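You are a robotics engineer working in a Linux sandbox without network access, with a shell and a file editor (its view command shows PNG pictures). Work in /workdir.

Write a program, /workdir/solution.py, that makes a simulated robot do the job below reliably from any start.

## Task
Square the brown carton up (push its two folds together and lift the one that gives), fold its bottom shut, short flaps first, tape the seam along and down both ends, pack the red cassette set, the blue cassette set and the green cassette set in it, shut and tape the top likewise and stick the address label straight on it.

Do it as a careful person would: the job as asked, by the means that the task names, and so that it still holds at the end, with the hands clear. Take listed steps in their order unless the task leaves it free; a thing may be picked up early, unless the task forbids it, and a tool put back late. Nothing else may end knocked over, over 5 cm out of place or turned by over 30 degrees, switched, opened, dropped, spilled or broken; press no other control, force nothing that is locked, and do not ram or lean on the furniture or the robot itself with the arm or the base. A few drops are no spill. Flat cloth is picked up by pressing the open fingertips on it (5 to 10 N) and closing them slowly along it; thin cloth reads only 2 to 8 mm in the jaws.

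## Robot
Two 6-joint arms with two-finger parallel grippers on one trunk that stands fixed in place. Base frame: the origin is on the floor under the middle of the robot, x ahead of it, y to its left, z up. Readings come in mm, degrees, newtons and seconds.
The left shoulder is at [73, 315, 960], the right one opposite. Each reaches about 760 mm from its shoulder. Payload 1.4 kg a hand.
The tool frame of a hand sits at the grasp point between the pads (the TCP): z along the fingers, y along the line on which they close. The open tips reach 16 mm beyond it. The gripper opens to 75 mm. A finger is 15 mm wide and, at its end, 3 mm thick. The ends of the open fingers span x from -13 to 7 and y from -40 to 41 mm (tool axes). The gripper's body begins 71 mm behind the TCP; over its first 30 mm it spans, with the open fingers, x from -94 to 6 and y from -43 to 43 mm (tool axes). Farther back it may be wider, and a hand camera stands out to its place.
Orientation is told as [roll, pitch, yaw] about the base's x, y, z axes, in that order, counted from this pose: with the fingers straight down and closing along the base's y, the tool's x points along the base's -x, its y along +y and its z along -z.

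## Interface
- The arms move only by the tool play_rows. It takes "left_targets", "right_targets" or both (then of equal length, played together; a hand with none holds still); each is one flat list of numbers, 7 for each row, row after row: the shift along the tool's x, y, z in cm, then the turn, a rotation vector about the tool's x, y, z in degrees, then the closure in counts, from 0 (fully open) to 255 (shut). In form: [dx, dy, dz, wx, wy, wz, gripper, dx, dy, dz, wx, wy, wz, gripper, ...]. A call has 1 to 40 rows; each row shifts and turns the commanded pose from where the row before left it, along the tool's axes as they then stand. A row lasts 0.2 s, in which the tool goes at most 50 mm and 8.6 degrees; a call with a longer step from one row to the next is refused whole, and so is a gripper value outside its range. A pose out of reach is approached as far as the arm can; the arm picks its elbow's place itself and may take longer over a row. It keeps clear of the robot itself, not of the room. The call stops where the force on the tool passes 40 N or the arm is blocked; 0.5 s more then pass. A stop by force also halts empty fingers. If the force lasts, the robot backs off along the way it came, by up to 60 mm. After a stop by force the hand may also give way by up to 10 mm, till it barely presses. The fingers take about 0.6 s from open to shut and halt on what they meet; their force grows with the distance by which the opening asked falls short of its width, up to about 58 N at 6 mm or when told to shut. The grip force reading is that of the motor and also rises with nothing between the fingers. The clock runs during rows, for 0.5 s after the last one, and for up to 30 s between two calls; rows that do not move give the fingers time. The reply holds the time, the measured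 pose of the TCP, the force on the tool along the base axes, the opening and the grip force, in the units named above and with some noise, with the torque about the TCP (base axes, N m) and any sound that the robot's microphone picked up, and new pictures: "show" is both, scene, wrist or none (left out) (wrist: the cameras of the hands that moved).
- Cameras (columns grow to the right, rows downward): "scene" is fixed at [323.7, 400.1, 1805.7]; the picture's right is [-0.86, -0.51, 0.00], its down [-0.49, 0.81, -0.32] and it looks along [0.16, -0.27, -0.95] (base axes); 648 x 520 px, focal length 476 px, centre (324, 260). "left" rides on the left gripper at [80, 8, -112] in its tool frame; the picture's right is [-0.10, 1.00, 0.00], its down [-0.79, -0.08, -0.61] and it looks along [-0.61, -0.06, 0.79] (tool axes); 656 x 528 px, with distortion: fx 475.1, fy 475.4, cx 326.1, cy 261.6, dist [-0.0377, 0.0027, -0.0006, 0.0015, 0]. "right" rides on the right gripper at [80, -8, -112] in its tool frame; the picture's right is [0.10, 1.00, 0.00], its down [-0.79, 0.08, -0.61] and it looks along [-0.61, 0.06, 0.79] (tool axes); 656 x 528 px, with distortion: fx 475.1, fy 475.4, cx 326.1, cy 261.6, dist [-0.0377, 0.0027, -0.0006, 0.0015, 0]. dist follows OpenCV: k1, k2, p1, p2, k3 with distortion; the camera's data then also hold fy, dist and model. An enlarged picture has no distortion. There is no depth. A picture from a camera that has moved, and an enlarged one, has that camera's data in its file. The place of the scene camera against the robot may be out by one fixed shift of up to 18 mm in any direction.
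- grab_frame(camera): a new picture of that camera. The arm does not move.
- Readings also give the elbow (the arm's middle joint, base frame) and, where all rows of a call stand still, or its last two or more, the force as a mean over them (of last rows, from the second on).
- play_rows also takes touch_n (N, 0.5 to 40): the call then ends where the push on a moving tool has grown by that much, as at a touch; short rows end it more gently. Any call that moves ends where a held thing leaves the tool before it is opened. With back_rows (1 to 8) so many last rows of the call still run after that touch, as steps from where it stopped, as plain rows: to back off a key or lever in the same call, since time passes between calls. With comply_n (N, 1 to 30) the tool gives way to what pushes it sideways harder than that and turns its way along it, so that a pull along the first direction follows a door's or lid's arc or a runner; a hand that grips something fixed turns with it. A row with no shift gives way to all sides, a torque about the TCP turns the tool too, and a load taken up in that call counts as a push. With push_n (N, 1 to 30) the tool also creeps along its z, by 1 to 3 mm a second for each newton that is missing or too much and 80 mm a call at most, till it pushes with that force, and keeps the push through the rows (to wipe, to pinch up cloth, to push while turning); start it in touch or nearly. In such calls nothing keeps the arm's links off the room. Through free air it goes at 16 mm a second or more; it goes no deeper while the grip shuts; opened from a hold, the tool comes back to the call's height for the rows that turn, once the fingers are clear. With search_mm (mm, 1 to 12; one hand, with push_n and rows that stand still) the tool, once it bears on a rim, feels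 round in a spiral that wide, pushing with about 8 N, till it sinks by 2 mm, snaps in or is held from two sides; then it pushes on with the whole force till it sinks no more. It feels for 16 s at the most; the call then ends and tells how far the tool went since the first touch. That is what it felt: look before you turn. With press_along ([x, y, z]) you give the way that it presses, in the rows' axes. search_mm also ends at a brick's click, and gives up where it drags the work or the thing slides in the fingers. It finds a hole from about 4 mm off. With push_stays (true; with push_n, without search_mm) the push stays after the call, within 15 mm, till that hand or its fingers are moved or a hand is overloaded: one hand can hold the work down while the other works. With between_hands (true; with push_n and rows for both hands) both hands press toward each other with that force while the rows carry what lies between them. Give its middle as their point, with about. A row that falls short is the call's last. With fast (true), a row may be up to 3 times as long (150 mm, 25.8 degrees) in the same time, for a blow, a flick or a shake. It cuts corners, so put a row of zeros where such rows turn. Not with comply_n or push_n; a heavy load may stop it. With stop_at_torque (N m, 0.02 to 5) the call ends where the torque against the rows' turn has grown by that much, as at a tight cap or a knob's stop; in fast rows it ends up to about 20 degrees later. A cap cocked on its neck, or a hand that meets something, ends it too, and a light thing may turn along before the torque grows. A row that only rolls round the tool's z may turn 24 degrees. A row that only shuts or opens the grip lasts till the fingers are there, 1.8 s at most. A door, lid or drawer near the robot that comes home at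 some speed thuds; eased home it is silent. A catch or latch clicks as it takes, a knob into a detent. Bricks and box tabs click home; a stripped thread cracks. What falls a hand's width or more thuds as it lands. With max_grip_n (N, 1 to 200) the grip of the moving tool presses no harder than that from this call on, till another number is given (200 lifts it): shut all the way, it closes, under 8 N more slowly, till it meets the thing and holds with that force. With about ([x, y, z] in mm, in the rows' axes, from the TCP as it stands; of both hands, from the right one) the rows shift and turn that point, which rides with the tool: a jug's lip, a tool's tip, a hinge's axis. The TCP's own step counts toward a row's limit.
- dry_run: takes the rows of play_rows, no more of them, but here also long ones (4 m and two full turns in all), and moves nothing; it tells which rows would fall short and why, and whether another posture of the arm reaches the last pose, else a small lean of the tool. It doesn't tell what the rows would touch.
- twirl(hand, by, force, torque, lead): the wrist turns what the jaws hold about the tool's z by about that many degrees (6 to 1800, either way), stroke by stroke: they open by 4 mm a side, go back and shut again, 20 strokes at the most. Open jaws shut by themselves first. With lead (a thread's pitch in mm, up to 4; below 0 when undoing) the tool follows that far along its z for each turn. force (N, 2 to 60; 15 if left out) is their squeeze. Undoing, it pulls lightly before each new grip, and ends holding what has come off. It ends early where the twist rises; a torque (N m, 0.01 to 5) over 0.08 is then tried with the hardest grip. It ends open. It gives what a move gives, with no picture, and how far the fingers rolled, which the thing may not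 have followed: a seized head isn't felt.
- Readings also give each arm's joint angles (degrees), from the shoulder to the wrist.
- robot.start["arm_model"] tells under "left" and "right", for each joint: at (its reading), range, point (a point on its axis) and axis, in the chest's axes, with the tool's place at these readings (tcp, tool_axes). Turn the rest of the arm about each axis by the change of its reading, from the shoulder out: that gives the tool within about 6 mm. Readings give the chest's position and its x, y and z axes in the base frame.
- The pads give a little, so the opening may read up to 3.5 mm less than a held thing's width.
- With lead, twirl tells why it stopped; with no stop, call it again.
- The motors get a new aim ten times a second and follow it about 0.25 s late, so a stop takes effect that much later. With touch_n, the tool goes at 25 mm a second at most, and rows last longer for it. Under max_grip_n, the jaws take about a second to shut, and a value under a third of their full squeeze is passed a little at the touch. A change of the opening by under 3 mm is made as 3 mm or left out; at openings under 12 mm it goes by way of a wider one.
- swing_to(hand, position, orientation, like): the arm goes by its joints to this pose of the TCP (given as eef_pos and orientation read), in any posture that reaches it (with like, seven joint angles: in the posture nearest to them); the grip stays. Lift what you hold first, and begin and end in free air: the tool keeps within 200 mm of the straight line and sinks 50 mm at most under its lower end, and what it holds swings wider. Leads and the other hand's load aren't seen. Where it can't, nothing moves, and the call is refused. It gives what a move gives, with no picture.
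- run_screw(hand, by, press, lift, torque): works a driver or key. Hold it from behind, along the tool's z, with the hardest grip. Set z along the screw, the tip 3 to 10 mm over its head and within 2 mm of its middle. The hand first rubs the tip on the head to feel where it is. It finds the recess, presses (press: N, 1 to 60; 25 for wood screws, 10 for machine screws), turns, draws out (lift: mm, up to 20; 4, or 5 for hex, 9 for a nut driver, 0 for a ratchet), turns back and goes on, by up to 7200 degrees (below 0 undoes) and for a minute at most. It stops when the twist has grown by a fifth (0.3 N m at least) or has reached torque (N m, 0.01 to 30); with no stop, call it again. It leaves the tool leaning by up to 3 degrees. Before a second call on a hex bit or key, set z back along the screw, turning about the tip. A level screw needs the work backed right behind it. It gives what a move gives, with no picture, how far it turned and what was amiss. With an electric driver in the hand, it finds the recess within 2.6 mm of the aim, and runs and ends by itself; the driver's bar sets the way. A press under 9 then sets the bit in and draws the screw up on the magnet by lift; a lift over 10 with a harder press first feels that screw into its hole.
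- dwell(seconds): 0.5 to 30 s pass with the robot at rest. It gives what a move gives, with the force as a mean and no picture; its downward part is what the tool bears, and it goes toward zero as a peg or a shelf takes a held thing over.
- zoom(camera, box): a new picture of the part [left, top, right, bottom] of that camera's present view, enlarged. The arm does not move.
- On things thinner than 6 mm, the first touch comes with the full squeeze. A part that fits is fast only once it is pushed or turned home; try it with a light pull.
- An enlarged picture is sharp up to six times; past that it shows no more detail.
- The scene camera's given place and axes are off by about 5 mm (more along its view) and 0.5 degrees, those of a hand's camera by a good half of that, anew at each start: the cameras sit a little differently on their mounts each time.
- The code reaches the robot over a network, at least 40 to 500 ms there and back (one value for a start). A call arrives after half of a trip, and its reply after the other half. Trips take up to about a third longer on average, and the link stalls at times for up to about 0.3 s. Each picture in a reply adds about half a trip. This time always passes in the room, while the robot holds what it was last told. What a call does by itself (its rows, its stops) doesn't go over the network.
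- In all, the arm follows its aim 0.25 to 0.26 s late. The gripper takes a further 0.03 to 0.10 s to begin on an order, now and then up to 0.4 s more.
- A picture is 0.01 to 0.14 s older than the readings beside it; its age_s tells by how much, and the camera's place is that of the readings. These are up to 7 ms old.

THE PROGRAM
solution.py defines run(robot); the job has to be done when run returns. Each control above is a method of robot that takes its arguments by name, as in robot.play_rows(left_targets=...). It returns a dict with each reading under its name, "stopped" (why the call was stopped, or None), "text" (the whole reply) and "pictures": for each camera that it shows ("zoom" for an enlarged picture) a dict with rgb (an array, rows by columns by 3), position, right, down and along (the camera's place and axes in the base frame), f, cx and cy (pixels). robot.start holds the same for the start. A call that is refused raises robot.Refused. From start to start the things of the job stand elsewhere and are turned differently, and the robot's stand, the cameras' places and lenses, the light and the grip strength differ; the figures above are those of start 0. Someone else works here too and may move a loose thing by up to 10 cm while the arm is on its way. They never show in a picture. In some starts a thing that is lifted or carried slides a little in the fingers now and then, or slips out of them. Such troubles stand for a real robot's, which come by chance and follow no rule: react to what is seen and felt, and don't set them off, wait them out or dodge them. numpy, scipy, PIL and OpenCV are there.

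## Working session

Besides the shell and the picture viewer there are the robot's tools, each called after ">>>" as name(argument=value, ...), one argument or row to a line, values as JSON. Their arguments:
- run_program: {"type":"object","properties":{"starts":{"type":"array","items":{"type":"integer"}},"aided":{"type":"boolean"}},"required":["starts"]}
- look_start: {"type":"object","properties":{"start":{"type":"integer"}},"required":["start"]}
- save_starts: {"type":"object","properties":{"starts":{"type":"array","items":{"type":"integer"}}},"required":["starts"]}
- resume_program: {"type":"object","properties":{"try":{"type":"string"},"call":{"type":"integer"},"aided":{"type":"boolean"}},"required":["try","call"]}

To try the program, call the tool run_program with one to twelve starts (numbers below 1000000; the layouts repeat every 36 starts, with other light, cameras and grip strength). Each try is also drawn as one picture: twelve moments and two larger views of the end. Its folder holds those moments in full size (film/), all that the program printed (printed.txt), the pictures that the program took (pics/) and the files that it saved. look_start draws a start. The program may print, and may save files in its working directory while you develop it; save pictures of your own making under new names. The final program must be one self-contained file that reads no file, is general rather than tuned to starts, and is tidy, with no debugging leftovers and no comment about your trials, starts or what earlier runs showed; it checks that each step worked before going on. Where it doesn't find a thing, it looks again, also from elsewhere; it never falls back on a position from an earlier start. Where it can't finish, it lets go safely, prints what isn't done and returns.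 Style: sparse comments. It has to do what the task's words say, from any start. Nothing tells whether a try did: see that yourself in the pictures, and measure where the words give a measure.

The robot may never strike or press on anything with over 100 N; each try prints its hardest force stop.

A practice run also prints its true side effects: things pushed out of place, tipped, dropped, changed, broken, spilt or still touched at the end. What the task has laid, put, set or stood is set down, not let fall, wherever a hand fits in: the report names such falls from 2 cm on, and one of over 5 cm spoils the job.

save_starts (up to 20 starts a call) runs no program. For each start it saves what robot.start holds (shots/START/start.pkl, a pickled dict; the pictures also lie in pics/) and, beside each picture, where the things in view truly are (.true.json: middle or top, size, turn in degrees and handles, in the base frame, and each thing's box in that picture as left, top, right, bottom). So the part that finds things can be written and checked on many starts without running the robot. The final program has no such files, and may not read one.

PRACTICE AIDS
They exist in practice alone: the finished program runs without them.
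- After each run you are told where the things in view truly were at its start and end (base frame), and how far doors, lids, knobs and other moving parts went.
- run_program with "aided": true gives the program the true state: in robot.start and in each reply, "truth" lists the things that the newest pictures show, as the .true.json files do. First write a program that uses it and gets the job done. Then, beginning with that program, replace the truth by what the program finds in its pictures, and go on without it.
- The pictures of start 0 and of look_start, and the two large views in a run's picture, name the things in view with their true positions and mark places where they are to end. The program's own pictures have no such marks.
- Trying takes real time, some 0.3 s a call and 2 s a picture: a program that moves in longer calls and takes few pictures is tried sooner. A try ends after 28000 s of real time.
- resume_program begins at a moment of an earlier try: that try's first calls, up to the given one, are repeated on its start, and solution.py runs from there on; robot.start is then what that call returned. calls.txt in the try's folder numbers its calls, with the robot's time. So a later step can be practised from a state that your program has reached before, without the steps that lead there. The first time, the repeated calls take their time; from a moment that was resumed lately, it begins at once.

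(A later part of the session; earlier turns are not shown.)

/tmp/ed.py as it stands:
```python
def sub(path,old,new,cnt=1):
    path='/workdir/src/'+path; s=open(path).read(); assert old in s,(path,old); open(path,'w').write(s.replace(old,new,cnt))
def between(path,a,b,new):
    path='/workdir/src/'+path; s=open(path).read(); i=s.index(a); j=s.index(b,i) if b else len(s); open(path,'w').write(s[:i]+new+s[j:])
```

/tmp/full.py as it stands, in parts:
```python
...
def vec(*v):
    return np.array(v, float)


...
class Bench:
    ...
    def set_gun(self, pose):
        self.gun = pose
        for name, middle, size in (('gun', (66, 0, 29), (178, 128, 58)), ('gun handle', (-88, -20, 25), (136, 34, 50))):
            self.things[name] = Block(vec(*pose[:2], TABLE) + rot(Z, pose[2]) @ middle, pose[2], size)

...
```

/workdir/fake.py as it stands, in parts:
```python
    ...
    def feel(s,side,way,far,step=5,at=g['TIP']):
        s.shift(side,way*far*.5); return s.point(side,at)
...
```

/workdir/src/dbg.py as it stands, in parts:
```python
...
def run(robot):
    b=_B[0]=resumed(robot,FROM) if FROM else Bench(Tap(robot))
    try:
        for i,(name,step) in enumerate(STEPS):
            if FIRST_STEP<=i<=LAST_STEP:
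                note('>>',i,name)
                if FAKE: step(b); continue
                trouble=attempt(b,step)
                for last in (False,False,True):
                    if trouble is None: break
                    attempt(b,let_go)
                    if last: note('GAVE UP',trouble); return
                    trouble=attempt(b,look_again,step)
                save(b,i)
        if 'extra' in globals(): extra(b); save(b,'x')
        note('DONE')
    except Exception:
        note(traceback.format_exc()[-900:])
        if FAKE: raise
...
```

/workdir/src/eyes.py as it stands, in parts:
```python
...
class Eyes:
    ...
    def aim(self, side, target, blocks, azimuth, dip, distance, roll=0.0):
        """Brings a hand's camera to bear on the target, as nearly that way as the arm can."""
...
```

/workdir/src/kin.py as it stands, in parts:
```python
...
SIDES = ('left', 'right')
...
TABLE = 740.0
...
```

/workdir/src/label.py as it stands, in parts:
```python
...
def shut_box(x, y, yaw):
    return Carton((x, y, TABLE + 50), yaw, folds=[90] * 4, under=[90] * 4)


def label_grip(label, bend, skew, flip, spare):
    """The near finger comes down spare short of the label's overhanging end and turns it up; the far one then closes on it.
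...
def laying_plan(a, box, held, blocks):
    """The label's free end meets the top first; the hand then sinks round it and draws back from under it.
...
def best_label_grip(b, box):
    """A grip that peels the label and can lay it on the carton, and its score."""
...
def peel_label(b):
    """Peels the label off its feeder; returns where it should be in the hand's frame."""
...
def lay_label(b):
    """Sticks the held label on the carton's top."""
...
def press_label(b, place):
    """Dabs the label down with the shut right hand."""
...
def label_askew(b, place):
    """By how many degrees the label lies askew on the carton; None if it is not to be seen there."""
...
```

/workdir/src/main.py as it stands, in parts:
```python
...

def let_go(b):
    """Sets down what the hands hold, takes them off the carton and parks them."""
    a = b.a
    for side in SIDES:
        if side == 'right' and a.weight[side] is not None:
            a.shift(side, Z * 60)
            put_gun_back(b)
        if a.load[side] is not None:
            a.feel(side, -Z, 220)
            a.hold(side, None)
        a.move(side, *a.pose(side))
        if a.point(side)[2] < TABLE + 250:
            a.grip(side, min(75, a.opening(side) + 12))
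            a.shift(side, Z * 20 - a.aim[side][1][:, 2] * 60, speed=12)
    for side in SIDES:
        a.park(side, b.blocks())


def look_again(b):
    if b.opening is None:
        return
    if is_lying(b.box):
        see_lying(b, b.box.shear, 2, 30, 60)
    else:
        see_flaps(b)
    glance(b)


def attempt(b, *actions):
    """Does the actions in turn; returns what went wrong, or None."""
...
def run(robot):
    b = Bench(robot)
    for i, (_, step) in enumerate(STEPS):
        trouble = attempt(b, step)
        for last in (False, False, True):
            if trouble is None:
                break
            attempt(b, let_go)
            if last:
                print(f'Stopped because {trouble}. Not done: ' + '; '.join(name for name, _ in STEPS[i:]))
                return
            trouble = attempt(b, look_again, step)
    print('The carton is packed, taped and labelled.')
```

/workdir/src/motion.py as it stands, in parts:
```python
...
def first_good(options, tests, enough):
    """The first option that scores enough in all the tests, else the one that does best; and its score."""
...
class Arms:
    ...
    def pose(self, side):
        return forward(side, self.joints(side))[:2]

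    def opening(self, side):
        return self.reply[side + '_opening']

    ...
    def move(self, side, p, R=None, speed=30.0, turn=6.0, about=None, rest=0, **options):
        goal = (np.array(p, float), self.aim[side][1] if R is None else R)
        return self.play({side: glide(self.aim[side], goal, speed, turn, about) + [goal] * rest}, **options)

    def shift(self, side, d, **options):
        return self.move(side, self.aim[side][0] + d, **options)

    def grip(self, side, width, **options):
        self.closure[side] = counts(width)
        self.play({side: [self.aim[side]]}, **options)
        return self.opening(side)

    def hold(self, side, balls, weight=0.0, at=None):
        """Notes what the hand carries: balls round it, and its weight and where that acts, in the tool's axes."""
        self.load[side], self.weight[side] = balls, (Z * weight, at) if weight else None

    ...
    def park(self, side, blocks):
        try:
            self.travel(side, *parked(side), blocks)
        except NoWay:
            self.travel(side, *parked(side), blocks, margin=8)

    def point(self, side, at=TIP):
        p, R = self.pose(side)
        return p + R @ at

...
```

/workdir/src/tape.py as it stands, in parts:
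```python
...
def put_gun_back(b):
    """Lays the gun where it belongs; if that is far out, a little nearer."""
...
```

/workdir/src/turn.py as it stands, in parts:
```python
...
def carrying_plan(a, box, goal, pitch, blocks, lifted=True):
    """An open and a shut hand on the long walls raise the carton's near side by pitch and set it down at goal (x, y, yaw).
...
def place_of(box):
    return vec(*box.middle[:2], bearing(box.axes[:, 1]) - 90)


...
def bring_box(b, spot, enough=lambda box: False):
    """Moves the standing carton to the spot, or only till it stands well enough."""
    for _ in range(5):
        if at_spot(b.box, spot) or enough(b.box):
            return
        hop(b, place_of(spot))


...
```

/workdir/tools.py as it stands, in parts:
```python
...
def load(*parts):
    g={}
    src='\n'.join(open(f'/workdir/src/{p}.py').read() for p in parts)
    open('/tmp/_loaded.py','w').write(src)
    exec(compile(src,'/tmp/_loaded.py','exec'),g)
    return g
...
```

```bash
cd /workdir && cat src/motion.py src/bench.py
```

```text
class Trouble(Exception):
    """A step did not work."""


class Blocked(Trouble):
    """An arm was stopped on its way."""


class NoWay(Trouble):
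    """An arm has no free way to its place."""


class Slipped(Trouble):
    """A held thing has left the fingers."""


def glide(a, b, speed=30.0, turn=6.0, about=None, steps=None):
    """Poses along the straight way from pose a to pose b; about is the tool point that goes straight."""
    about = np.zeros(3) if about is None else about
    w = rotvec(a[1].T @ b[1])
    pa, pb = a[0] + a[1] @ about, b[0] + b[1] @ about
    far = max(np.linalg.norm(pb - pa), np.linalg.norm(b[0] - a[0]))
    n = steps or int(max(1, np.ceil(far / speed), np.ceil(np.linalg.norm(w) / turn)))
    path = []
    for t in np.arange(1, n + 1) / n:
        R = a[1] @ from_rotvec(w * t)
        path.append((pa + (pb - pa) * t - R @ about, R))
    return path


def through(stops, speed=30.0, turn=6.0, about=None):
    return [pose for ends in zip(stops, stops[1:]) for pose in glide(*ends, speed, turn, about)]


def holding(pose, grip):
    return pose[0] + pose[1] @ grip[0], pose[1] @ grip[1]


def repeated(Rs, count):
    return np.repeat(Rs[:, None], count, 1)


def first_good(options, tests, enough):
    """The first option that scores enough in all the tests, else the one that does best; and its score."""
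    chosen, best = None, -np.inf
    for option in options:
        score = enough
        for test in tests:
            if score > best:
                score = min(score, test(option))
        if score > best:
            chosen, best = option, score
        if best >= enough:
            break
    return chosen, best


def parked(side):
    return forward(side, vec(-40, -5, 88, 75, 90, 0))[:2]


def counts(width):
    return int(np.clip(255 * (1 - width / 75), 0, 255))


class Arms:
    """Keeps the commanded poses of both hands and plays paths on them."""

    def __init__(self, robot):
        self.robot = robot
        self.reply = robot.start
        self.trim = {s: np.zeros(6) for s in SIDES}
        self.weight = {s: None for s in SIDES}
        self.aim = {s: self.pose(s) for s in SIDES}
        self.command = {s: self.told(s) for s in SIDES}
        self.closure = {s: 0 if self.opening(s) > 70 else 255 for s in SIDES}
        self.load = {s: None for s in SIDES}
        self.random = np.random.default_rng(0)
        self.heard = []

    def resume(self):
        """Takes the hands' aims from where they are."""
        self.aim = {s: self.pose(s) for s in SIDES}

    def told(self, side):
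        return np.array(self.reply[side + '_eef_pos']), from_rpy(self.reply[side + '_orientation'])

    def joints(self, side):
        """The true angles of the joints."""
        q = read_joints(side, *self.told(side)) + ZERO[side]
        return q + droop(side, q, self.weight[side])

    def pose(self, side):
        return forward(side, self.joints(side))[:2]

    def opening(self, side):
        return self.reply[side + '_opening']

    def force(self, side):
        return np.array(self.reply.get(side + '_mean force', self.reply[side + '_wrist_force']))

    def borne(self, side, p, R, *closure):
        """The pose to ask for so that the hand with its load comes to (p, R)."""
        q = inverse(side, p, R)[0]
        sag = 0 if self.weight[side] is None else yielding(side, q, *self.weight[side])
        return *read_pose(side, q - droop(side, q, self.weight[side]) - ZERO[side] + sag + self.trim[side]), *closure

    def rows(self, side, path):
        p0, R0 = self.command[side]
        rows = []
        for p, R, *closure in path:
            if closure:
                self.closure[side] = closure[0]
            rows += [*(R0.T @ (p - p0) / 10), *rotvec(R0.T @ R), self.closure[side]]
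            p0, R0 = p, R
        return [float(v) for v in rows]

    def refine(self, paths):
        """Splits the steps that are too long for one row."""
        fine, last = {s: [] for s in paths}, dict(self.command)
        for row in zip(*paths.values()):
            steps = max(len(glide(last[s], pose, 48, 8.3)) for s, pose in zip(paths, row))
            for s, pose in zip(paths, row):
                fine[s] += glide(last[s], pose, steps=steps)[:-1] + [pose]
                last[s] = pose
        return fine

    def play(self, paths, **options):
        """Plays {side: poses} together; returns why it stopped early, or None."""
        count = max(len(p) for p in paths.values())
        paths = {s: list(p) + [p[-1] if p else self.aim[s]] * (count - len(p)) for s, p in paths.items()}
        todo, self.heard, alarms = {s: [self.borne(s, *pose) for pose in p] for s, p in paths.items()}, [], 0
        while any(todo.values()):
            todo = self.refine(todo)
            stopped = self.send({s: p[:40] for s, p in todo.items()}, options)
            lost = re.search(r'row (\d+) \((\w+) hand\): the held thing left', stopped or '')
            if stopped:
                note('STOP', self.reply['time'], stopped)
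                self.aim.update({s: self.pose(s) for s in paths})
            if lost and (alarms == 3 or not self.still_holds(lost[2])):
                raise Slipped('a thing keeps slipping out of the fingers')
            if stopped and not lost:
                return stopped
            todo, alarms = {s: p[int(lost[1]) - 1 if lost else 40:] for s, p in todo.items()}, alarms + bool(lost)
        self.aim.update({s: p[-1][:2] for s, p in paths.items()})
        return None

    def send(self, paths, options):
        self.reply = self.robot.play_rows(**{s + '_targets': self.rows(s, p) for s, p in paths.items()}, **options)
        text, stopped = self.reply['text'], self.reply['stopped']
        self.heard += re.findall(r'\w+', ' '.join(re.findall('heard:(.*)', text)))
        short = re.findall(r'short by ([\d.]+) mm and ([\d.]+) degrees', text)
        amiss = 'would meet' in text or any(float(far) > 6 or float(turn) > 3 for far, turn in short)
        if 'out of reach' in text: note('REACH', text.partition('out of reach')[2][:160].replace('\n', ' '))
        for side in SIDES if stopped else paths:
            self.command[side] = self.told(side) if stopped or amiss else paths[side][-1][:2]
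        return stopped or ('out of reach' if amiss else None)

    def still_holds(self, side):
        self.reply = self.robot.dwell(seconds=1)
        note('holds?', self.opening(side))
        return self.opening(side) > 1.5

    def work(self, paths, **options):
        if self.play(paths, **options) and self.reply['stopped']:
            raise Blocked('a hand is held up at its work')

    def follow(self, side, path, **options):
        """Plays a path through free air, and makes up for it if the arm then stands off its aim."""
        self.trim[side] = np.zeros(6)
        stopped = self.play({side: path}, **options)
        if not stopped and np.abs(self.posture(side) - self.joints(side)).max() > (1.6 if self.weight[side] is None else 4):
            note('resync', side, self.posture(side) - self.joints(side))
            self.command[side] = self.borne(side, *self.pose(side))
            stopped = self.play({side: path[-1:] * 2})
        return stopped

    def level(self, side):
        """In free air: trims the joints until they read as they are meant to."""
        for _ in range(2):
            self.trim[side] = self.trim[side] + self.posture(side) - self.joints(side)
            self.play({side: [self.aim[side]] * 2})

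    def move(self, side, p, R=None, speed=30.0, turn=6.0, about=None, rest=0, **options):
        goal = (np.array(p, float), self.aim[side][1] if R is None else R)
        return self.play({side: glide(self.aim[side], goal, speed, turn, about) + [goal] * rest}, **options)

    def shift(self, side, d, **options):
        return self.move(side, self.aim[side][0] + d, **options)

    def grip(self, side, width, **options):
        self.closure[side] = counts(width)
        self.play({side: [self.aim[side]]}, **options)
        return self.opening(side)

    def hold(self, side, balls, weight=0.0, at=None):
        """Notes what the hand carries: balls round it, and its weight and where that acts, in the tool's axes."""
        self.load[side], self.weight[side] = balls, (Z * weight, at) if weight else None

    def posture(self, side):
        return inverse(side, *self.aim[side])[0]

    def width(self, side):
        return max(self.opening(side), 75 * (1 - self.closure[side] / 255))

    def balls(self, side):
        return arm_balls(side, self.posture(side), self.width(side), self.load[side])

    def clearance(self, side, q, blocks, other=True):
        balls = arm_balls(side, q, self.width(side), self.load[side])
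        clear = np.minimum(gap(balls, blocks), gap(balls[..., 4:, :], ROBOT_BODY))
        return np.minimum(clear, gap_between(balls, self.balls(OTHER[side]))) if other else clear

    def route(self, side, goal, blocks, margin=25.0):
        """Postures from here to the goal between which the joints can turn evenly without a knock."""
        start = self.posture(side)
        ends = np.clip(self.clearance(side, np.array([start, goal]), blocks) - 3, -50, margin)
        tcp = forward(side, np.array([start, goal]))[0]

        def free(a, b):
            q = np.linspace(a, b, int(np.abs(a - b).max() / 2.5) + 2)
            p = forward(side, q)[0]
            need = np.minimum(margin, (ends + 0.2 * norm(p[:, None] - tcp)).min(-1))
            return (self.clearance(side, q, blocks) >= need).all()

        if free(start, goal):
            return [start, goal]
        trees = [[start]], [[goal]]
        for pose, tree in zip((self.aim[side], forward(side, goal)), trees):
            for d in (Z * 60, Z * 150, pose[1][:, 2] * -80, pose[1][:, 2] * -80 + Z * 80):
                q, room = inverse(side, pose[0] + d, pose[1])
                if room > 4 and free(tree[0][0], q):
                    tree.append([tree[0][0], q])
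        pairs = sorted(itertools.product(*trees), key=lambda t: len(t[0]) + len(t[1]))
        for a, b in pairs:
            if free(a[-1], b[-1]):
                return a + b[::-1]
        for attempt in range(400):
            q = (start + goal) / 2 + vec(0, -20, -10, 0, 0, 0) + self.random.normal(0, 12 + attempt / 10, 6)
            q = np.clip(q, LIMITS[:, 0] + 8, LIMITS[:, 1] - 8)
            q[2] = max(q[2], 55)
            if self.clearance(side, q, blocks) < margin or norm(inverse(side, *forward(side, q)[:2])[0] - q) > 1:
                continue
            reached = []
            for tree in trees:
                branch = next((b for b in tree[:12] if free(b[-1], q)), None)
                if branch is not None:
                    reached.append(branch)
                    tree.append(branch + [q])
            if len(reached) == 2:
                return reached[0] + [q] + reached[1][::-1]
        raise NoWay(f'the {side} arm has no free way')

    def travel_path(self, side, p, R, blocks, speed=42.0, turn=7.5, margin=25.0):
        goal, room = inverse(side, np.array(p, float), R)
        if room < 0 or self.clearance(side, goal, blocks) < -3:
            raise NoWay(f'the {side} arm cannot get to its place')
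        stops = self.route(side, goal, blocks, margin)
        q = np.concatenate([np.linspace(a, b, 60) for a, b in zip(stops, stops[1:])])
        ps, Rs, _ = forward(side, q)
        cost = np.maximum.reduce([norm(np.diff(ps, axis=0)) / speed, np.abs(np.diff(q, axis=0)).max(-1) / 12,
                                  norm(rotvec(np.swapaxes(Rs[:-1], 1, 2) @ Rs[1:])) / turn])
        cost = np.concatenate([[0], np.cumsum(cost + 1e-6)])
        at = np.linspace(0, cost[-1], int(cost[-1]) + 2)[1:]
        at = np.insert(at, -1, at[-1] - 0.3 * at[0])
        return list(zip(*forward(side, np.column_stack([np.interp(at, cost, j) for j in q.T]))[:2]))

    def travel(self, side, p, R, blocks, margin=25.0):
        for _ in range(3):
            if not self.follow(side, self.travel_path(side, p, R, blocks, margin=margin)) or norm(self.pose(side)[0] - p) < 12:
                return
        raise Blocked(f'the {side} arm is held up on its way')

    def reach(self, side, p, R, blocks):
        """Travels to a pose, with the other arm parked if it is in the way."""
        try:
            self.travel(side, p, R, blocks)
        except NoWay:
            self.park(OTHER[side], blocks)
            self.travel(side, p, R, blocks)

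    def score(self, side, p, R, width, blocks, touched=(), other=True, load=None):
        """How good paths (last but one axis of p) are: joint room and clearance, capped where ample."""
        q, room = inverse(side, p, R)
        score = np.minimum(room.min(-1), 15) - 30 * (np.abs(np.diff(q, axis=-2)) > 120).any((-1, -2))
        for part in np.array_split(np.flatnonzero(score > -5), 1 + room.size // 400):
            balls = arm_balls(side, q[part], width, load)
            clear = np.minimum(gap(balls, blocks), gap(balls[..., 4:, :], ROBOT_BODY))
            clear = np.minimum(clear, gap(arm_balls(side, q[part], width, tips=False), touched) + 6)
            if other:
                clear = np.minimum(clear, gap_between(balls, self.balls(OTHER[side])) - 4)
            score[part] = np.minimum(score[part], clear.min(-1) * 0.75)
        return score

    def pair(self, plans, widths=(0, 0), count=30):
        """Of each hand's (scores, positions, axes), the best two paths on which the arms stay apart, and their score."""
        tops = [np.argsort(-plans[s][0])[:count] for s in SIDES]
        moments = np.unique(np.r_[1, np.linspace(0, plans['left'][1].shape[1] - 1, 7)].astype(int))
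        left, right = (arm_balls(s, inverse(s, *(x[top][:, moments] for x in plans[s][1:]))[0], width)
                       for s, top, width in zip(SIDES, tops, widths))
        apart = np.array([gap_between(balls, right).min(-1) for balls in left])
        scores = [plans[s][0][top] for s, top in zip(SIDES, tops)]
        total = np.minimum(np.minimum.outer(*scores), (apart - 6) / 2)
        best = np.unravel_index(np.argmax(total + 0.05 * np.add.outer(*scores)), total.shape)
        return total[best], {s: (plans[s][1][top[i]], plans[s][2][top[i]]) for s, top, i in zip(SIDES, tops, best)}

    def lag(self, side, at=TIP):
        (p, R), (aim, axes) = self.pose(side), self.aim[side]
        return aim + axes @ at - p - R @ at

    def feel(self, side, way, far, step=5.0, at=TIP):
        """Creeps along way until the tool's point at stays behind; returns where that point is, or None."""
        free = self.lag(side, at) @ way
        for _ in range(int(np.ceil(far / step))):
            self.shift(side, way * step, speed=step / 2)
            if self.reply['stopped'] or self.lag(side, at) @ way - free > 2.5:
                p, R = self.pose(side)
                return p + R @ at
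        return None

    def park(self, side, blocks):
        try:
            self.travel(side, *parked(side), blocks)
        except NoWay:
            self.travel(side, *parked(side), blocks, margin=8)

    def point(self, side, at=TIP):
        p, R = self.pose(side)
        return p + R @ at

    def settle(self, side, goal, at=TIP, within=0.8, mask=1.0):
        """Corrects the command until the tool's point at reads as goal."""
        for _ in range(4):
            miss = (goal - self.point(side, at)) * mask
            if norm(miss) < within:
                break
            self.shift(side, miss * min(1.0, 8 / norm(miss)), speed=4)

    def travel_both(self, goals, widths, blocks):
        """Brings both hands to their goals, one after the other, in an order that leaves room."""
        self.closure = {s: counts(width) for s, width in zip(SIDES, widths)}
        if any(self.opening(s) > width + 10 for s, width in zip(SIDES, widths)):
            self.play({s: [self.aim[s]] for s in SIDES})
        for first in (*SIDES, None):
            if first is None:
                first = 'left'
                self.park('right', blocks)
            home = self.aim[first]
            try:
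                path = self.travel_path(first, *goals[first], blocks)
                self.aim[first] = goals[first]
                self.travel_path(OTHER[first], *goals[OTHER[first]], blocks)
            except NoWay:
                continue
            finally:
                self.aim[first] = home
            if self.follow(first, path):
                self.travel(first, *goals[first], blocks)
            return self.travel(OTHER[first], *goals[OTHER[first]], blocks)
        raise NoWay('the arms cannot both get to their places')
ORDER = ('red', 'blue', 'green')
SIGHTS = ((0, 50, 430), (25, 68, 520), (-25, 38, 480), (0, 78, 600))


class Bench:
    """The robot and what it knows of the things on the table."""

    def __init__(self, robot):
        self.a = Arms(robot)
        self.e = Eyes(self.a)
        self.things, self.packed = {}, []
        self.surveyed = self.table = self.box = self.gun = self.gun_home = self.gun_left = None
        self.label = self.label_held = self.label_laid = self.opening = self.standing = self.spot = self.turning = None

    def blocks(self, *without):
        return [TABLE_TOP] + [block for name, block in self.things.items() if not name.startswith(without)]

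    def solids(self, *without):
        """What may stand between a camera and a thing."""
        return [Block(b.middle, b.axes, b.size * 0.85) for b in self.blocks(*without)[1:]]

    def set_box(self, box):
        self.box, self.things['carton'] = box, box.body()

    def set_gun(self, pose):
        self.gun = pose
        for name, middle, size in (('gun', (66, 0, 29), (178, 128, 58)), ('gun handle', (-88, -20, 25), (136, 34, 50))):
            self.things[name] = Block(vec(*pose[:2], TABLE) + rot(Z, pose[2]) @ middle, pose[2], size)

    def set_label(self, pose):
        middle = vec(*pose[:2], TABLE + 38) + 14 * heading(pose[2] + 90)
        self.label, self.things['feeder'] = pose, Block(middle, pose[2], (122, 144, 76))

    def views(self, target, sides=SIDES, sight=SIGHTS[0], size=420.0):
        turn, dip, distance = sight
        for side in sides:
            self.e.aim(side, target, self.blocks(), bearing(target - FOOT[side]) + (10 + turn) * SIGN[side], dip, distance)
        return [self.e.hand(side) for side in sides] + [self.e.scene(target, size)]

    def search(self, name, find, target, sides=SIDES):
        """Looks toward the target from one place after another until find makes the thing out."""
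        for turn, sight in enumerate(SIGHTS):
            found = find(self.views(target, sides, sight, 420 + 150 * turn))
            if found is not None:
                return found
        raise Trouble(f'the {name} is not to be seen')

    def find_box(self, views, guesses, loose):
        """The opened carton, in the likeliest of the guessed states, and how far it seems to stand over the table.

        loose tells how far its place, its turn, its shear and its flaps may be out."""
        others, found = self.solids('carton'), []
        for anywhere, guess in itertools.product((False, True), guesses):
            if found and (found[-1][0] > 0.9 or anywhere and guess is guesses[0] and max(f[0] for f in found) > 0.72):
                break
            for box in elsewhere(views, guess, others) if anywhere else [guess]:
                model = lambda k: box.but(middle=box.middle + k[:3], axes=rot(Z, k[3]) @ box.axes, shear=box.shear + k[4], folds=box.folds + k[5:])
                sigma = np.r_[loose[0], loose[0], 3, loose[1:3], np.where(box.folds == 90, 0.1, loose[3])]
                k, support, _ = fit(lambda k: model(k).plates(), np.zeros(9), sigma, views, 'card', others, 10)
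                found.append((support, model(k * (np.arange(9) != 2)), k[2]))
        support, box, lift = max(found, key=lambda f: f[0])
        note('  lift', lift, [f[0] * 100 for f in found])
        return (box, lift) if support > 0.66 else None

    def see_box(self, loose=(6, 3, 0.5, 3), guesses=()):
        """Finds the carton again, as it was last or as in one of the guesses."""
        box, lift = self.search('carton', lambda views: self.find_box(views, [self.box, *guesses], loose), self.box.middle)
        self.e.shift(-0.6 * lift * Z, [self.e.whole])
        self.set_box(box)
        spy(self, 'seen')
        return box

    def box_moved(self, sides=SIDES):
        """With hands about to touch the carton: whether it is no longer where it was seen. If so, they back off."""
        a, box = self.a, self.box
        views = [self.e.hand(s) for s in sides] + [self.e.scene(box.middle, 520)]
        model = lambda k: box.but(middle=box.middle + k[:3], axes=rot(Z, k[3]) @ box.axes).plates()
        off, support, length = fit(model, (0, 0, 0, 0), (4, 4, 2, 1.5), views, 'card', self.solids('carton'), 10)
        note('moved?', off, support * 100, length)
        moved = length > 100 and (support < 0.5 or norm(off * (1, 1, 0, 1)) > 8)
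        if moved:
            a.play({s: glide(a.aim[s], (a.aim[s][0] + Z * 40, a.aim[s][1])) for s in sides})
        return moved

    def get_bearings(self):
        self.surveyed, marks = self.e.survey()
        self.table, self.things['leaflet'] = find_table(self.surveyed), find_leaflet(marks)

    def take_stock(self):
        views, behind = self.surveyed, self.solids('carton', 'gun', 'feeder', *ORDER)

        def found(name, find):
            for x, y in ((350, 300), (350, -300), (550, 450), (550, -450), (450, 0), (450, 0)):
                pose = find()
                if pose is not None:
                    return pose
                side = 'left' if y >= 0 else 'right'
                views.append(self.e.look(side, vec(x, y, TABLE), self.blocks() + [UNKNOWN], 0, 66, 480))
            raise Trouble(f'the {name} is not to be seen')

        flat = found('carton', lambda: find_flat(views, behind))
        self.set_gun(found('tape gun', lambda: find_gun(views, behind)))
        self.gun_home = self.gun_left = self.gun
        sets = [found(f'{c} cassette set', lambda: find_cassette(views, c, behind, self.blocks())) for c in ORDER]
        self.e.shift(-Z * np.mean([flat[3], np.median(sets, 0)[3] - 1]), views)
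        self.set_box(lying(*flat[:3]))
        self.set_label(found('label', lambda: find_label(views, self.table, behind)))
        self.things.update({c: cassette(*pose[:3]) for c, pose in zip(ORDER, sets)})
```

```bash
cd /workdir && cat > /tmp/e1.py <<'EOF'
from ed import *
between('label.py','def stick_label(b):','    a.park(\'right\', b.blocks())\n    askew','''def present_box(b):
    """Moves the carton if the label cannot be laid on it where it stands."""
    a, blocks = b.a, b.blocks('carton')
    if best_label_grip(b, b.box)[1] < 2:
        held = label_grip(b.label, *best_label_grip(b, shut_box(*b.turning))[0])[1]
        layable = lambda box: laying_plan(a, box, held, blocks)[0]
        spots = (shut_box(*place) for place in np.linspace(place_of(b.box), b.turning + (20, -20, 20), 7))
        bring_box(b, first_good(spots, (layable, lambda box: carrying_plan(a, box, place_of(box), 0, blocks)[0]), 7)[0], lambda box: layable(box) > 5)


def stick_label(b):
    a = b.a
    if b.label_laid is None:
        if b.label_held is None:
            present_box(b)
            a.park('left', b.blocks())
            b.label_held = peel_label(b)
        lay_label(b)
    press_label(b, b.label_laid)
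''')
EOF
cat ed.py; grep -n LEANS src/*.py | grep -v '^src/x' 
```

```text
def sub(path,old,new,cnt=1):
    path='/workdir/src/'+path; s=open(path).read(); assert old in s,(path,old); open(path,'w').write(s.replace(old,new,cnt))
def between(path,a,b,new):
    path='/workdir/src/'+path; s=open(path).read(); i=s.index(a); j=s.index(b,i) if b else len(s); open(path,'w').write(s[:i]+new+s[j:])
```

```bash
cd /workdir && PYTHONPATH=. python3 /tmp/e1.py && cat > /tmp/e2.py <<'EOF'
from ed import *
between('main.py','def let_go(b):','def look_again','''def let_go(b):
    """Sets down what the hands hold, except the label, takes them off the carton and parks them."""
    a = b.a
    sides = SIDES if b.label_held is None else ['left']
    for side in sides:
        if side == 'right' and a.weight[side] is not None:
            a.shift(side, Z * 60)
            put_gun_back(b)
        if a.load[side] is not None:
            a.feel(side, -Z, 220)
            a.hold(side, None)
        a.move(side, *a.pose(side))
        if a.point(side)[2] < TABLE + 250:
            a.grip(side, min(75, a.opening(side) + 12))
            a.shift(side, Z * 20 - a.aim[side][1][:, 2] * 60, speed=12)
    for side in sides:
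        a.park(side, b.blocks())


''')
sub('main.py','''                break
            attempt(b, let_go)
''','''                break
            if last or isinstance(trouble, Slipped):
                b.label_held = None
            attempt(b, let_go)
''')
sub('dbg.py','''                    if trouble is None: break
''','''                    if trouble is None: break
                    if last or isinstance(trouble,Slipped): b.label_held=None
''')
EOF
PYTHONPATH=. python3 /tmp/e2.py; tail -32 src/label.py; cat fake.py
```

```text
    views = b.views(place[0], ['left'], (0, 70, 380), 340)
    found = b.find_box(views, [b.box], (3, 2, 0.3, 0.1))
    box = b.box if found is None else found[0]
    guess = *place[0][:2], bearing(place[1][:, 0])
    pose = best_fit(lambda k: [label_sheet(*k, place[0][2] - TABLE)], [guess], (8, 8, 5), views, 'paper', (), 4, least=0.7)
    note('label lies', pose, guess, SUPPORT[0], box.middle, bearing(box.axes[:, 0]), [(t['centre'], t['yaw'], t['tilt']) for t in thing('address label')])
    return None if pose is None else abs(wrap(pose[2] - bearing(box.axes[:, 0]), 90))


def present_box(b):
    """Moves the carton if the label cannot be laid on it where it stands."""
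    a, blocks = b.a, b.blocks('carton')
    if best_label_grip(b, b.box)[1] < 2:
        held = label_grip(b.label, *best_label_grip(b, shut_box(*b.turning))[0])[1]
        layable = lambda box: laying_plan(a, box, held, blocks)[0]
        spots = (shut_box(*place) for place in np.linspace(place_of(b.box), b.turning + (20, -20, 20), 7))
        bring_box(b, first_good(spots, (layable, lambda box: carrying_plan(a, box, place_of(box), 0, blocks)[0]), 7)[0], lambda box: layable(box) > 5)


def stick_label(b):
    a = b.a
    if b.label_laid is None:
        if b.label_held is None:
            present_box(b)
            a.park('left', b.blocks())
            b.label_held = peel_label(b)
        lay_label(b)
    press_label(b, b.label_laid)
    a.park('right', b.blocks())
    askew = label_askew(b, place)
    if askew is None or askew > 8:
        raise Trouble('the label does not lie straight on the carton')
# kinematic dry run of solution.py: fake.py START... (perception = truth)
import os,sys,pickle,copy,inspect,time
import numpy as np
SOL=os.environ.get('SOL','/workdir/solution.py'); L=pickle.load(open('/workdir/layouts.pkl','rb')); os.makedirs('/tmp/fk',exist_ok=True); os.chdir('/tmp/fk')
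def one(st):
    g={}; exec(compile(open(SOL).read(),SOL,'exec'),g); g['FAKE']=True; g['_log']=open(f'/tmp/fk/{st}.txt','w')
    to_rpy=lambda R: g['Rot'].from_matrix(R@g['DOWN']).as_euler('xyz',degrees=True); vec=g['vec']; note=g['note']
    class Fake:
        class Refused(Exception): pass
        def __init__(s):
            s.r=pickle.load(open(f'/workdir/shots/{st}/start.pkl','rb')); s.pics=s.r['pictures']; s.r['stopped']=None; s.r['text']=''; s.P={}; s.rows=0
            for k in g['SIDES']: s.set(k,*g['read_pose'](k,np.array([-40,-5,88,75,90,0.])))
            s.start=s.r
        def put(s,r):
            s.r={**r,'pictures':s.pics}
            for k in g['SIDES']: s.set(k,np.array(r[k+'_eef_pos']),g['from_rpy'](r[k+'_orientation']))
        def set(s,k,p,R): s.P[k]=(p,R); s.r={**s.r,k+'_eef_pos':list(p),k+'_orientation':list(to_rpy(R))}
        def play_rows(s,**kw):
            names=' '.join(f.function for f in inspect.stack(0)[:9])
            for k in g['SIDES']:
                rows=kw.get(k+'_targets')
                if not rows: continue
                p,R=s.P[k]; worst=(99,)
                for i,r in enumerate(np.reshape(rows,(-1,7))):
                    if np.linalg.norm(r[:3])>5 or np.linalg.norm(r[3:6])>8.6: note('!!LONG',k,i,r)
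                    p=p+R@r[:3]*10; R=R@g['from_rotvec'](r[3:6]); q=g['read_joints'](k,p,R); room=np.minimum(q-g['LIMITS'][:,0],g['LIMITS'][:,1]-q).min()
                    room=min(room,np.linalg.norm(g['read_pose'](k,q)[0]-p)*-1+50*(np.linalg.norm(g['read_pose'](k,q)[0]-p)<.5))
                    if room<worst[0]: worst=(room,i,p.round(),q.round())
                if worst[0]<1.5: note('!!REACH',names[16:70],k,worst)
                s.set(k,p,R); w=75*(1-r[6]/255)
                if abs(w-s.r.get('w'+k,-9))>1: s.r[k+'_opening']=max(w,36 if 'cassette' in names else 22 if 'gun' in names else 1.5)
                s.r['w'+k]=w
            s.r={**s.r,'time':s.r['time']+.5+.2*len(rows or kw['left_targets'])/7}
            return s.r
        def zoom(s,**k): return {**s.r,'pictures':{'zoom':s.pics['scene']}}
        def __getattr__(s,n): return lambda **k: s.r
    def feel(s,side,way,far,step=5,at=g['TIP']):
        s.shift(side,way*far*.5); return s.point(side,at)
    g['Arms'].feel=feel
    g['fit']=lambda shape,guess,*a,**k:(np.array(guess,float),1.,500.)
    def view(s,src,pic):
        v=g['View'](s.a.robot.start['pictures']['scene'],src); v.reset(vec(150,145,130)); return v
    g['Eyes'].view=view
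    if 'Roller' in g:
        g['Roller'].line_up=lambda *a:0; g['Roller'].miss=lambda *a:np.zeros(3); f0=g['Roller'].follow; g['Roller'].follow=lambda s,w:f0(s,w)+9
    g['Eyes'].place=lambda s,v:v
    def stock(b):
        l=L[st%36]; b.table=l['table']; b.things['leaflet']=g['easel'](l['leaf'][:2],l['leaf'][2],470)
        b.set_gun(vec(*l['gun'])); b.set_box(g['lying'](*l['flat'])); b.set_label(vec(*l['label']))
        b.things.update({c:g['cassette'](*p) for c,p in zip(g['ORDER'],l['cas'])})
    g['Bench'].take_stock=stock; g['STEPS']=(('stock',lambda b:None),*g['STEPS'][1:]); g['glance']=lambda b:None
    g['find_gun']=lambda *a:g['_B'][0].gun; g['find_label']=lambda *a:g['_B'][0].label
    rnd=np.random.default_rng(st); sb=g['Bench'].see_box; sl=g['see_lying']
    def see_box(b,*a,**k):
        who=inspect.stack(0)[1].function; box=b.box
        s={'stand_up':(9,4),'square':(5,2),'carry_box':(6,3),'shut':(5,2),'tape':(7,3)}.get(who)
        if s:
            shear=rnd.uniform(49,66) if who=='stand_up' else box.shear+rnd.normal(0,2.5) if who=='square' and abs(box.shear-90)<.01 else box.shear
            b.set_box(box.but(middle=box.middle+vec(*rnd.normal(0,s[0],2),0),axes=g['rot'](g['Z'],rnd.normal(0,s[1]))@box.axes,shear=shear))
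        return sb(b,*a,**k)
    def see_lying(b,*sh):
        who=inspect.stack(0)[1].function; p=g['flat_pose'](b.box)
        if who in('bring_carton','open_carton'): b.set_box(g['lying'](*(p+rnd.normal(0,(6,6,2))),b.box.shear))
        return sl(b,*sh)
    g['Bench'].see_box=see_box; g['see_lying']=see_lying
    t=time.time(); r=Fake()
    try: g['run'](r); end='ok'
    except Exception as e: end=repr(e)
    txt=open(f'/tmp/fk/{st}.txt').read()
    if len(sys.argv)==2: print(txt[-5000:])
    print(st,end,'%.0fs cpu %.0fs sim'%(time.time()-t,r.r['time']),txt.count('!!'),'!!',flush=True)
if __name__=='__main__':
    S=[int(x) for x in sys.argv[1:]] or range(36)
    if len(S)>1:
        import multiprocessing as mp
        with mp.Pool(2) as p: p.map(one,S,1)
    else: one(S[0])
```

```bash
cd /workdir && cat src/eyes.py src/pack.py
```

```text
UNKNOWN = Block((600, 0, TABLE), 0, (1200, 2400, 190))
TABLE_SIGHTS = (340, 40, 45, 510), (520, 130, 20, 550), (520, 480, -15, 550), (330, 380, -10, 450)


def looking(side, target, azimuth, dip, distance, roll):
    """The hand's poses for which its camera, sighting that way, has the target in the free part of its picture."""
    s = -SIGN[side]
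    mount = Rot.from_matrix(np.column_stack([vec(-0.1 * s, 1, 0), vec(-0.79, -0.08 * s, -0.61), vec(-0.61, -0.06 * s, 0.79)]))
    sight = rot(Z, azimuth) @ rot(Y, dip) @ np.column_stack([Y, Z, X])
    R = sight @ rot(Z, roll) @ rot(X, -12) @ mount.as_matrix().T
    return target - sight[..., 2] * distance[..., None] - R @ vec(80, 8 * s, -112), R


class Eyes:
    """Takes pictures and puts their cameras where they truly are."""

    def __init__(self, arms):
        self.a, self.robot = arms, arms.robot
        self.error = {source: np.zeros(6) for source in ('scene', *SIDES)}
        self.white = dict.fromkeys(self.error, vec(150, 145, 130))
        self.whole = self.scene()

    def view(self, source, picture):
        view, a = View(picture, source), self.a
        p, R = (np.zeros(3), np.eye(3)) if source == 'scene' else a.told(source)
        view.mount = (view.p - p) @ R, R.T @ view.R
        view.arms = {s: (a.joints(s) - ZERO[s], a.opening(s), a.load[s]) for s in SIDES}
        return self.place(view)

    def place(self, view):
        error, source = self.error[view.source], view.source
        p, R = (np.zeros(3), np.eye(3)) if source == 'scene' else forward(source, view.arms[source][0] + ZERO[source])[:2]
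        view.p, view.R = p + R @ (view.mount[0] + error[:3]), R @ view.mount[1] @ from_rotvec(error[3:])
        view.reset(self.white[source])
        for side, (q, width, load) in view.arms.items():
            for i, balls in enumerate(arm_solids(side, q + ZERO[side], width, load)):
                if side != source or i not in (1, 2, 4, 5):
                    view.hide(balls)
        return view

    def hand(self, side):
        self.a.reply = self.robot.dwell(seconds=0.5)
        return self.view(side, self.robot.grab_frame(camera=side)['pictures'][side])

    def scene(self, middle=None, size=420.0):
        """The fixed camera's picture, enlarged round middle."""
        if middle is None:
            return self.view('scene', self.robot.grab_frame(camera='scene')['pictures']['scene'])
        whole = self.whole
        full = vec(*whole.rgb.shape[1::-1])
        half = full / 2 * np.clip(size * whole.K[0, 0] / norm(middle - whole.p) / full[1], 1 / 6, 0.99)
        centre = np.clip(whole.project(middle), half, full - half)
        box = [int(v) for v in (*(centre - half), *(centre + half))]
        return self.view('scene', self.robot.zoom(camera='scene', box=box)['pictures']['zoom'])

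    def aim(self, side, target, blocks, azimuth, dip, distance, roll=0.0):
        """Brings a hand's camera to bear on the target, as nearly that way as the arm can."""
        a, sight = self.a, Block((self.whole.p + target) / 2, frame(target - self.whole.p, X), (150, 150, norm(target - self.whole.p)))
        for far in distance * vec(1, 0.85, 0.7):
            noise = a.random.normal(size=(500, 4)) * np.linspace(0, 1.6, 500)[:, None]
            p, R = looking(side, target, *(vec(azimuth, dip, far, roll) + noise * (25, 12, 0.08 * far, 60)).T)
            good = np.flatnonzero(a.score(side, p[:, None], R[:, None], a.width(side), blocks, load=a.load[side]) > 11)
            hides = gap(arm_balls(side, inverse(side, p[good], R[good])[0], 0), [sight]) < 0
            for i in good[np.argsort(norm(noise[good]) + 0.8 * hides)][:4]:
                try:
                    return a.travel(side, p[i], R[i], blocks)
                except Trouble:
                    continue
        return None

    def look(self, side, *sight, **options):
        self.aim(side, *sight, **options)
        return self.hand(side)

    def survey(self):
        """Looks at the leaflet and the table from many postures and corrects the models of arms and cameras.

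        Returns the views of the table and the marks that were seen."""
        a, views, tables, middle = self.a, [], [], vec(780, -50, 890)
        room = [UNKNOWN, easel((570, 0), 90, 1200)]
        for side in SIDES:
            a.park(side, room)
        self.whole = self.scene()
        scenes = [self.whole] + [self.scene(vec(450, y, TABLE), 480) for y in (-380, 0, 380)]
        for rolls in ((-25, 25), (-130, -95, -60, -20, 20, 60, 95, 130), (-110, -40, 40, 110), (-80, 0, 80)):
            for side in SIDES:
                s = SIGN[side]
                for roll in rolls:
                    azimuth, dip, distance = a.random.uniform((-5, 8, 330), (50, 50, 560))
                    views.append(self.look(side, middle, room, azimuth * s, dip, distance, roll))
                for x, y, azimuth, distance in TABLE_SIGHTS if len(rolls) == 8 else ():
                    tables.append(self.look(side, vec(x, -y * s, TABLE), room, azimuth * s, 66, distance))
                a.park(side, room)
            if len(rolls) == 2:
                middle = rough_middle(views, middle)
                scenes.append(self.scene(middle, 520))
                continue
            errors, marks, shares = calibrate(scenes, views + tables)
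            if all(sum(n >= 15 for v, n in zip(views + tables, shares[1:]) if v.source == s) >= 8 for s in SIDES):
                break
        for source, error in errors.items():
            self.error[source] = error[:6]
        for side in SIDES:
            ZERO[side], FOOT[side] = errors[side][6:12], FOOT[side] + errors[side][12:]
        self.balance([self.place(v) for v in scenes + tables])
        a.resume()
        return [self.place(v) for v in scenes + tables], marks

    def balance(self, views):
        """Takes each camera's white from the grey table."""
        points = GROUND[40:86:3, 80:250:3]
        for source in self.white:
            seen = np.concatenate([v.sample(v.rgb, points)[v.sample(v.free, points) > 0.9] for v in views if v.source == source])
            self.white[source] = np.median(seen[seen.min(1) > 0.75 * np.percentile(seen.min(1), 85)], 0)

    def shift(self, d, views):
        """Moves the origin of the whole model."""
        for side in SIDES:
            FOOT[side] = FOOT[side] + d
        self.error['scene'][:3] += d
        self.a.resume()
        for view in views:
            self.place(view)
SLOTS, SHIFTS = (51, 0, -51), (-28, -18, 18, 28)


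def slots(box, along):
    """A cassette set standing across the carton, either way round."""
    return either_way(cassette(*box.at(along, 0, 0)[:2], bearing(box.axes[:, 1]), 5))


def way_in(box, along):
    """Down between the flaps at the carton's near end, then over to the slot."""
    back = box.axes[:, 0] * min(0, -45 - along)
    return np.array([back + Z * 178, back + Z * 130, back + Z * 85, Z * 80, Z * 45, Z * 12, Z * 0])


def packing_score(a, box, blocks):
    grips = cassette_grips(SHIFTS)
    return min(putting_scores(a, slots(box, along)[0], grips, way_in(box, along), blocks + box.plates()).max() for along in SLOTS)


def in_box(b, colour, views):
    """How many square millimetres of that colour the views show inside the carton."""
    within_walls = b.box.body(False).distance(GROUND + Z * 50) < -6
    return max(np.nansum(plan_of([view], colour, 76, b.box.plates())[within_walls]) * CELL ** 2 for view in views)


def pack(b):
    a = b.a
    packable = lambda box: packing_score(a, box, b.blocks('carton', *ORDER)) + 2
    for colour, along in list(zip(ORDER, SLOTS))[len(b.packed):]:
        if packable(b.box) < 2.5:
            carry_box(b, best_carry(b, near(b.turning + (-15, 25, 0)), 0, packable))
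        a.park('right', b.blocks())
        for _ in range(3):
            if move_cassette(b, colour, slots(b.box, along), way_in(b.box, along), b.blocks('carton', *ORDER) + b.box.plates(),
                             cassette_grips(SHIFTS), lambda: not b.box_moved(['left'])):
                break
            clear_away(b, floor_taken([Block(b.box.middle, b.box.axes, (280, 230, 9))]), also=[colour])
        else:
            raise Trouble(f'the {colour} cassette set is out of reach')
        del b.things[colour]
        b.packed.append(colour)
        b.see_box((6, 3, 0.5, 3))
        area = in_box(b, colour, [b.e.scene(b.box.middle), b.e.hand('left')])
        note('packed', colour, area, [(t['centre'], t['yaw'], t['tilt']) for t in thing('cassette set')])
        if area < 1000 and not FAKE:
            raise Trouble(f'the {colour} cassette set is not in the carton')
```

```bash
cd /workdir && python3 - <<'EOF'
from ed import *
sub('label.py',"    askew = label_askew(b, place)","    askew = label_askew(b, b.label_laid)")
s=open('fake.py').read()
s=s.replace("b.set_gun(vec(*l['gun'])); ","b.set_gun(vec(*l['gun'])); b.gun_home=b.gun_left=b.gun; ")
open('fake.py','w').write(s)
EOF
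./mk3.sh 12 - && cp solution.py /tmp/full.py && time SOL=/tmp/full.py OMP_NUM_THREADS=1 python3 fake.py 13 29 30 11
```

```text
29 ok 43s cpu 776s sim 0 !!
13 ok 49s cpu 818s sim 1 !!
30 ok 45s cpu 774s sim 0 !!
11 ok 46s cpu 792s sim 0 !!
real	1m36.321s
user	2m56.064s
sys	0m5.890s
```

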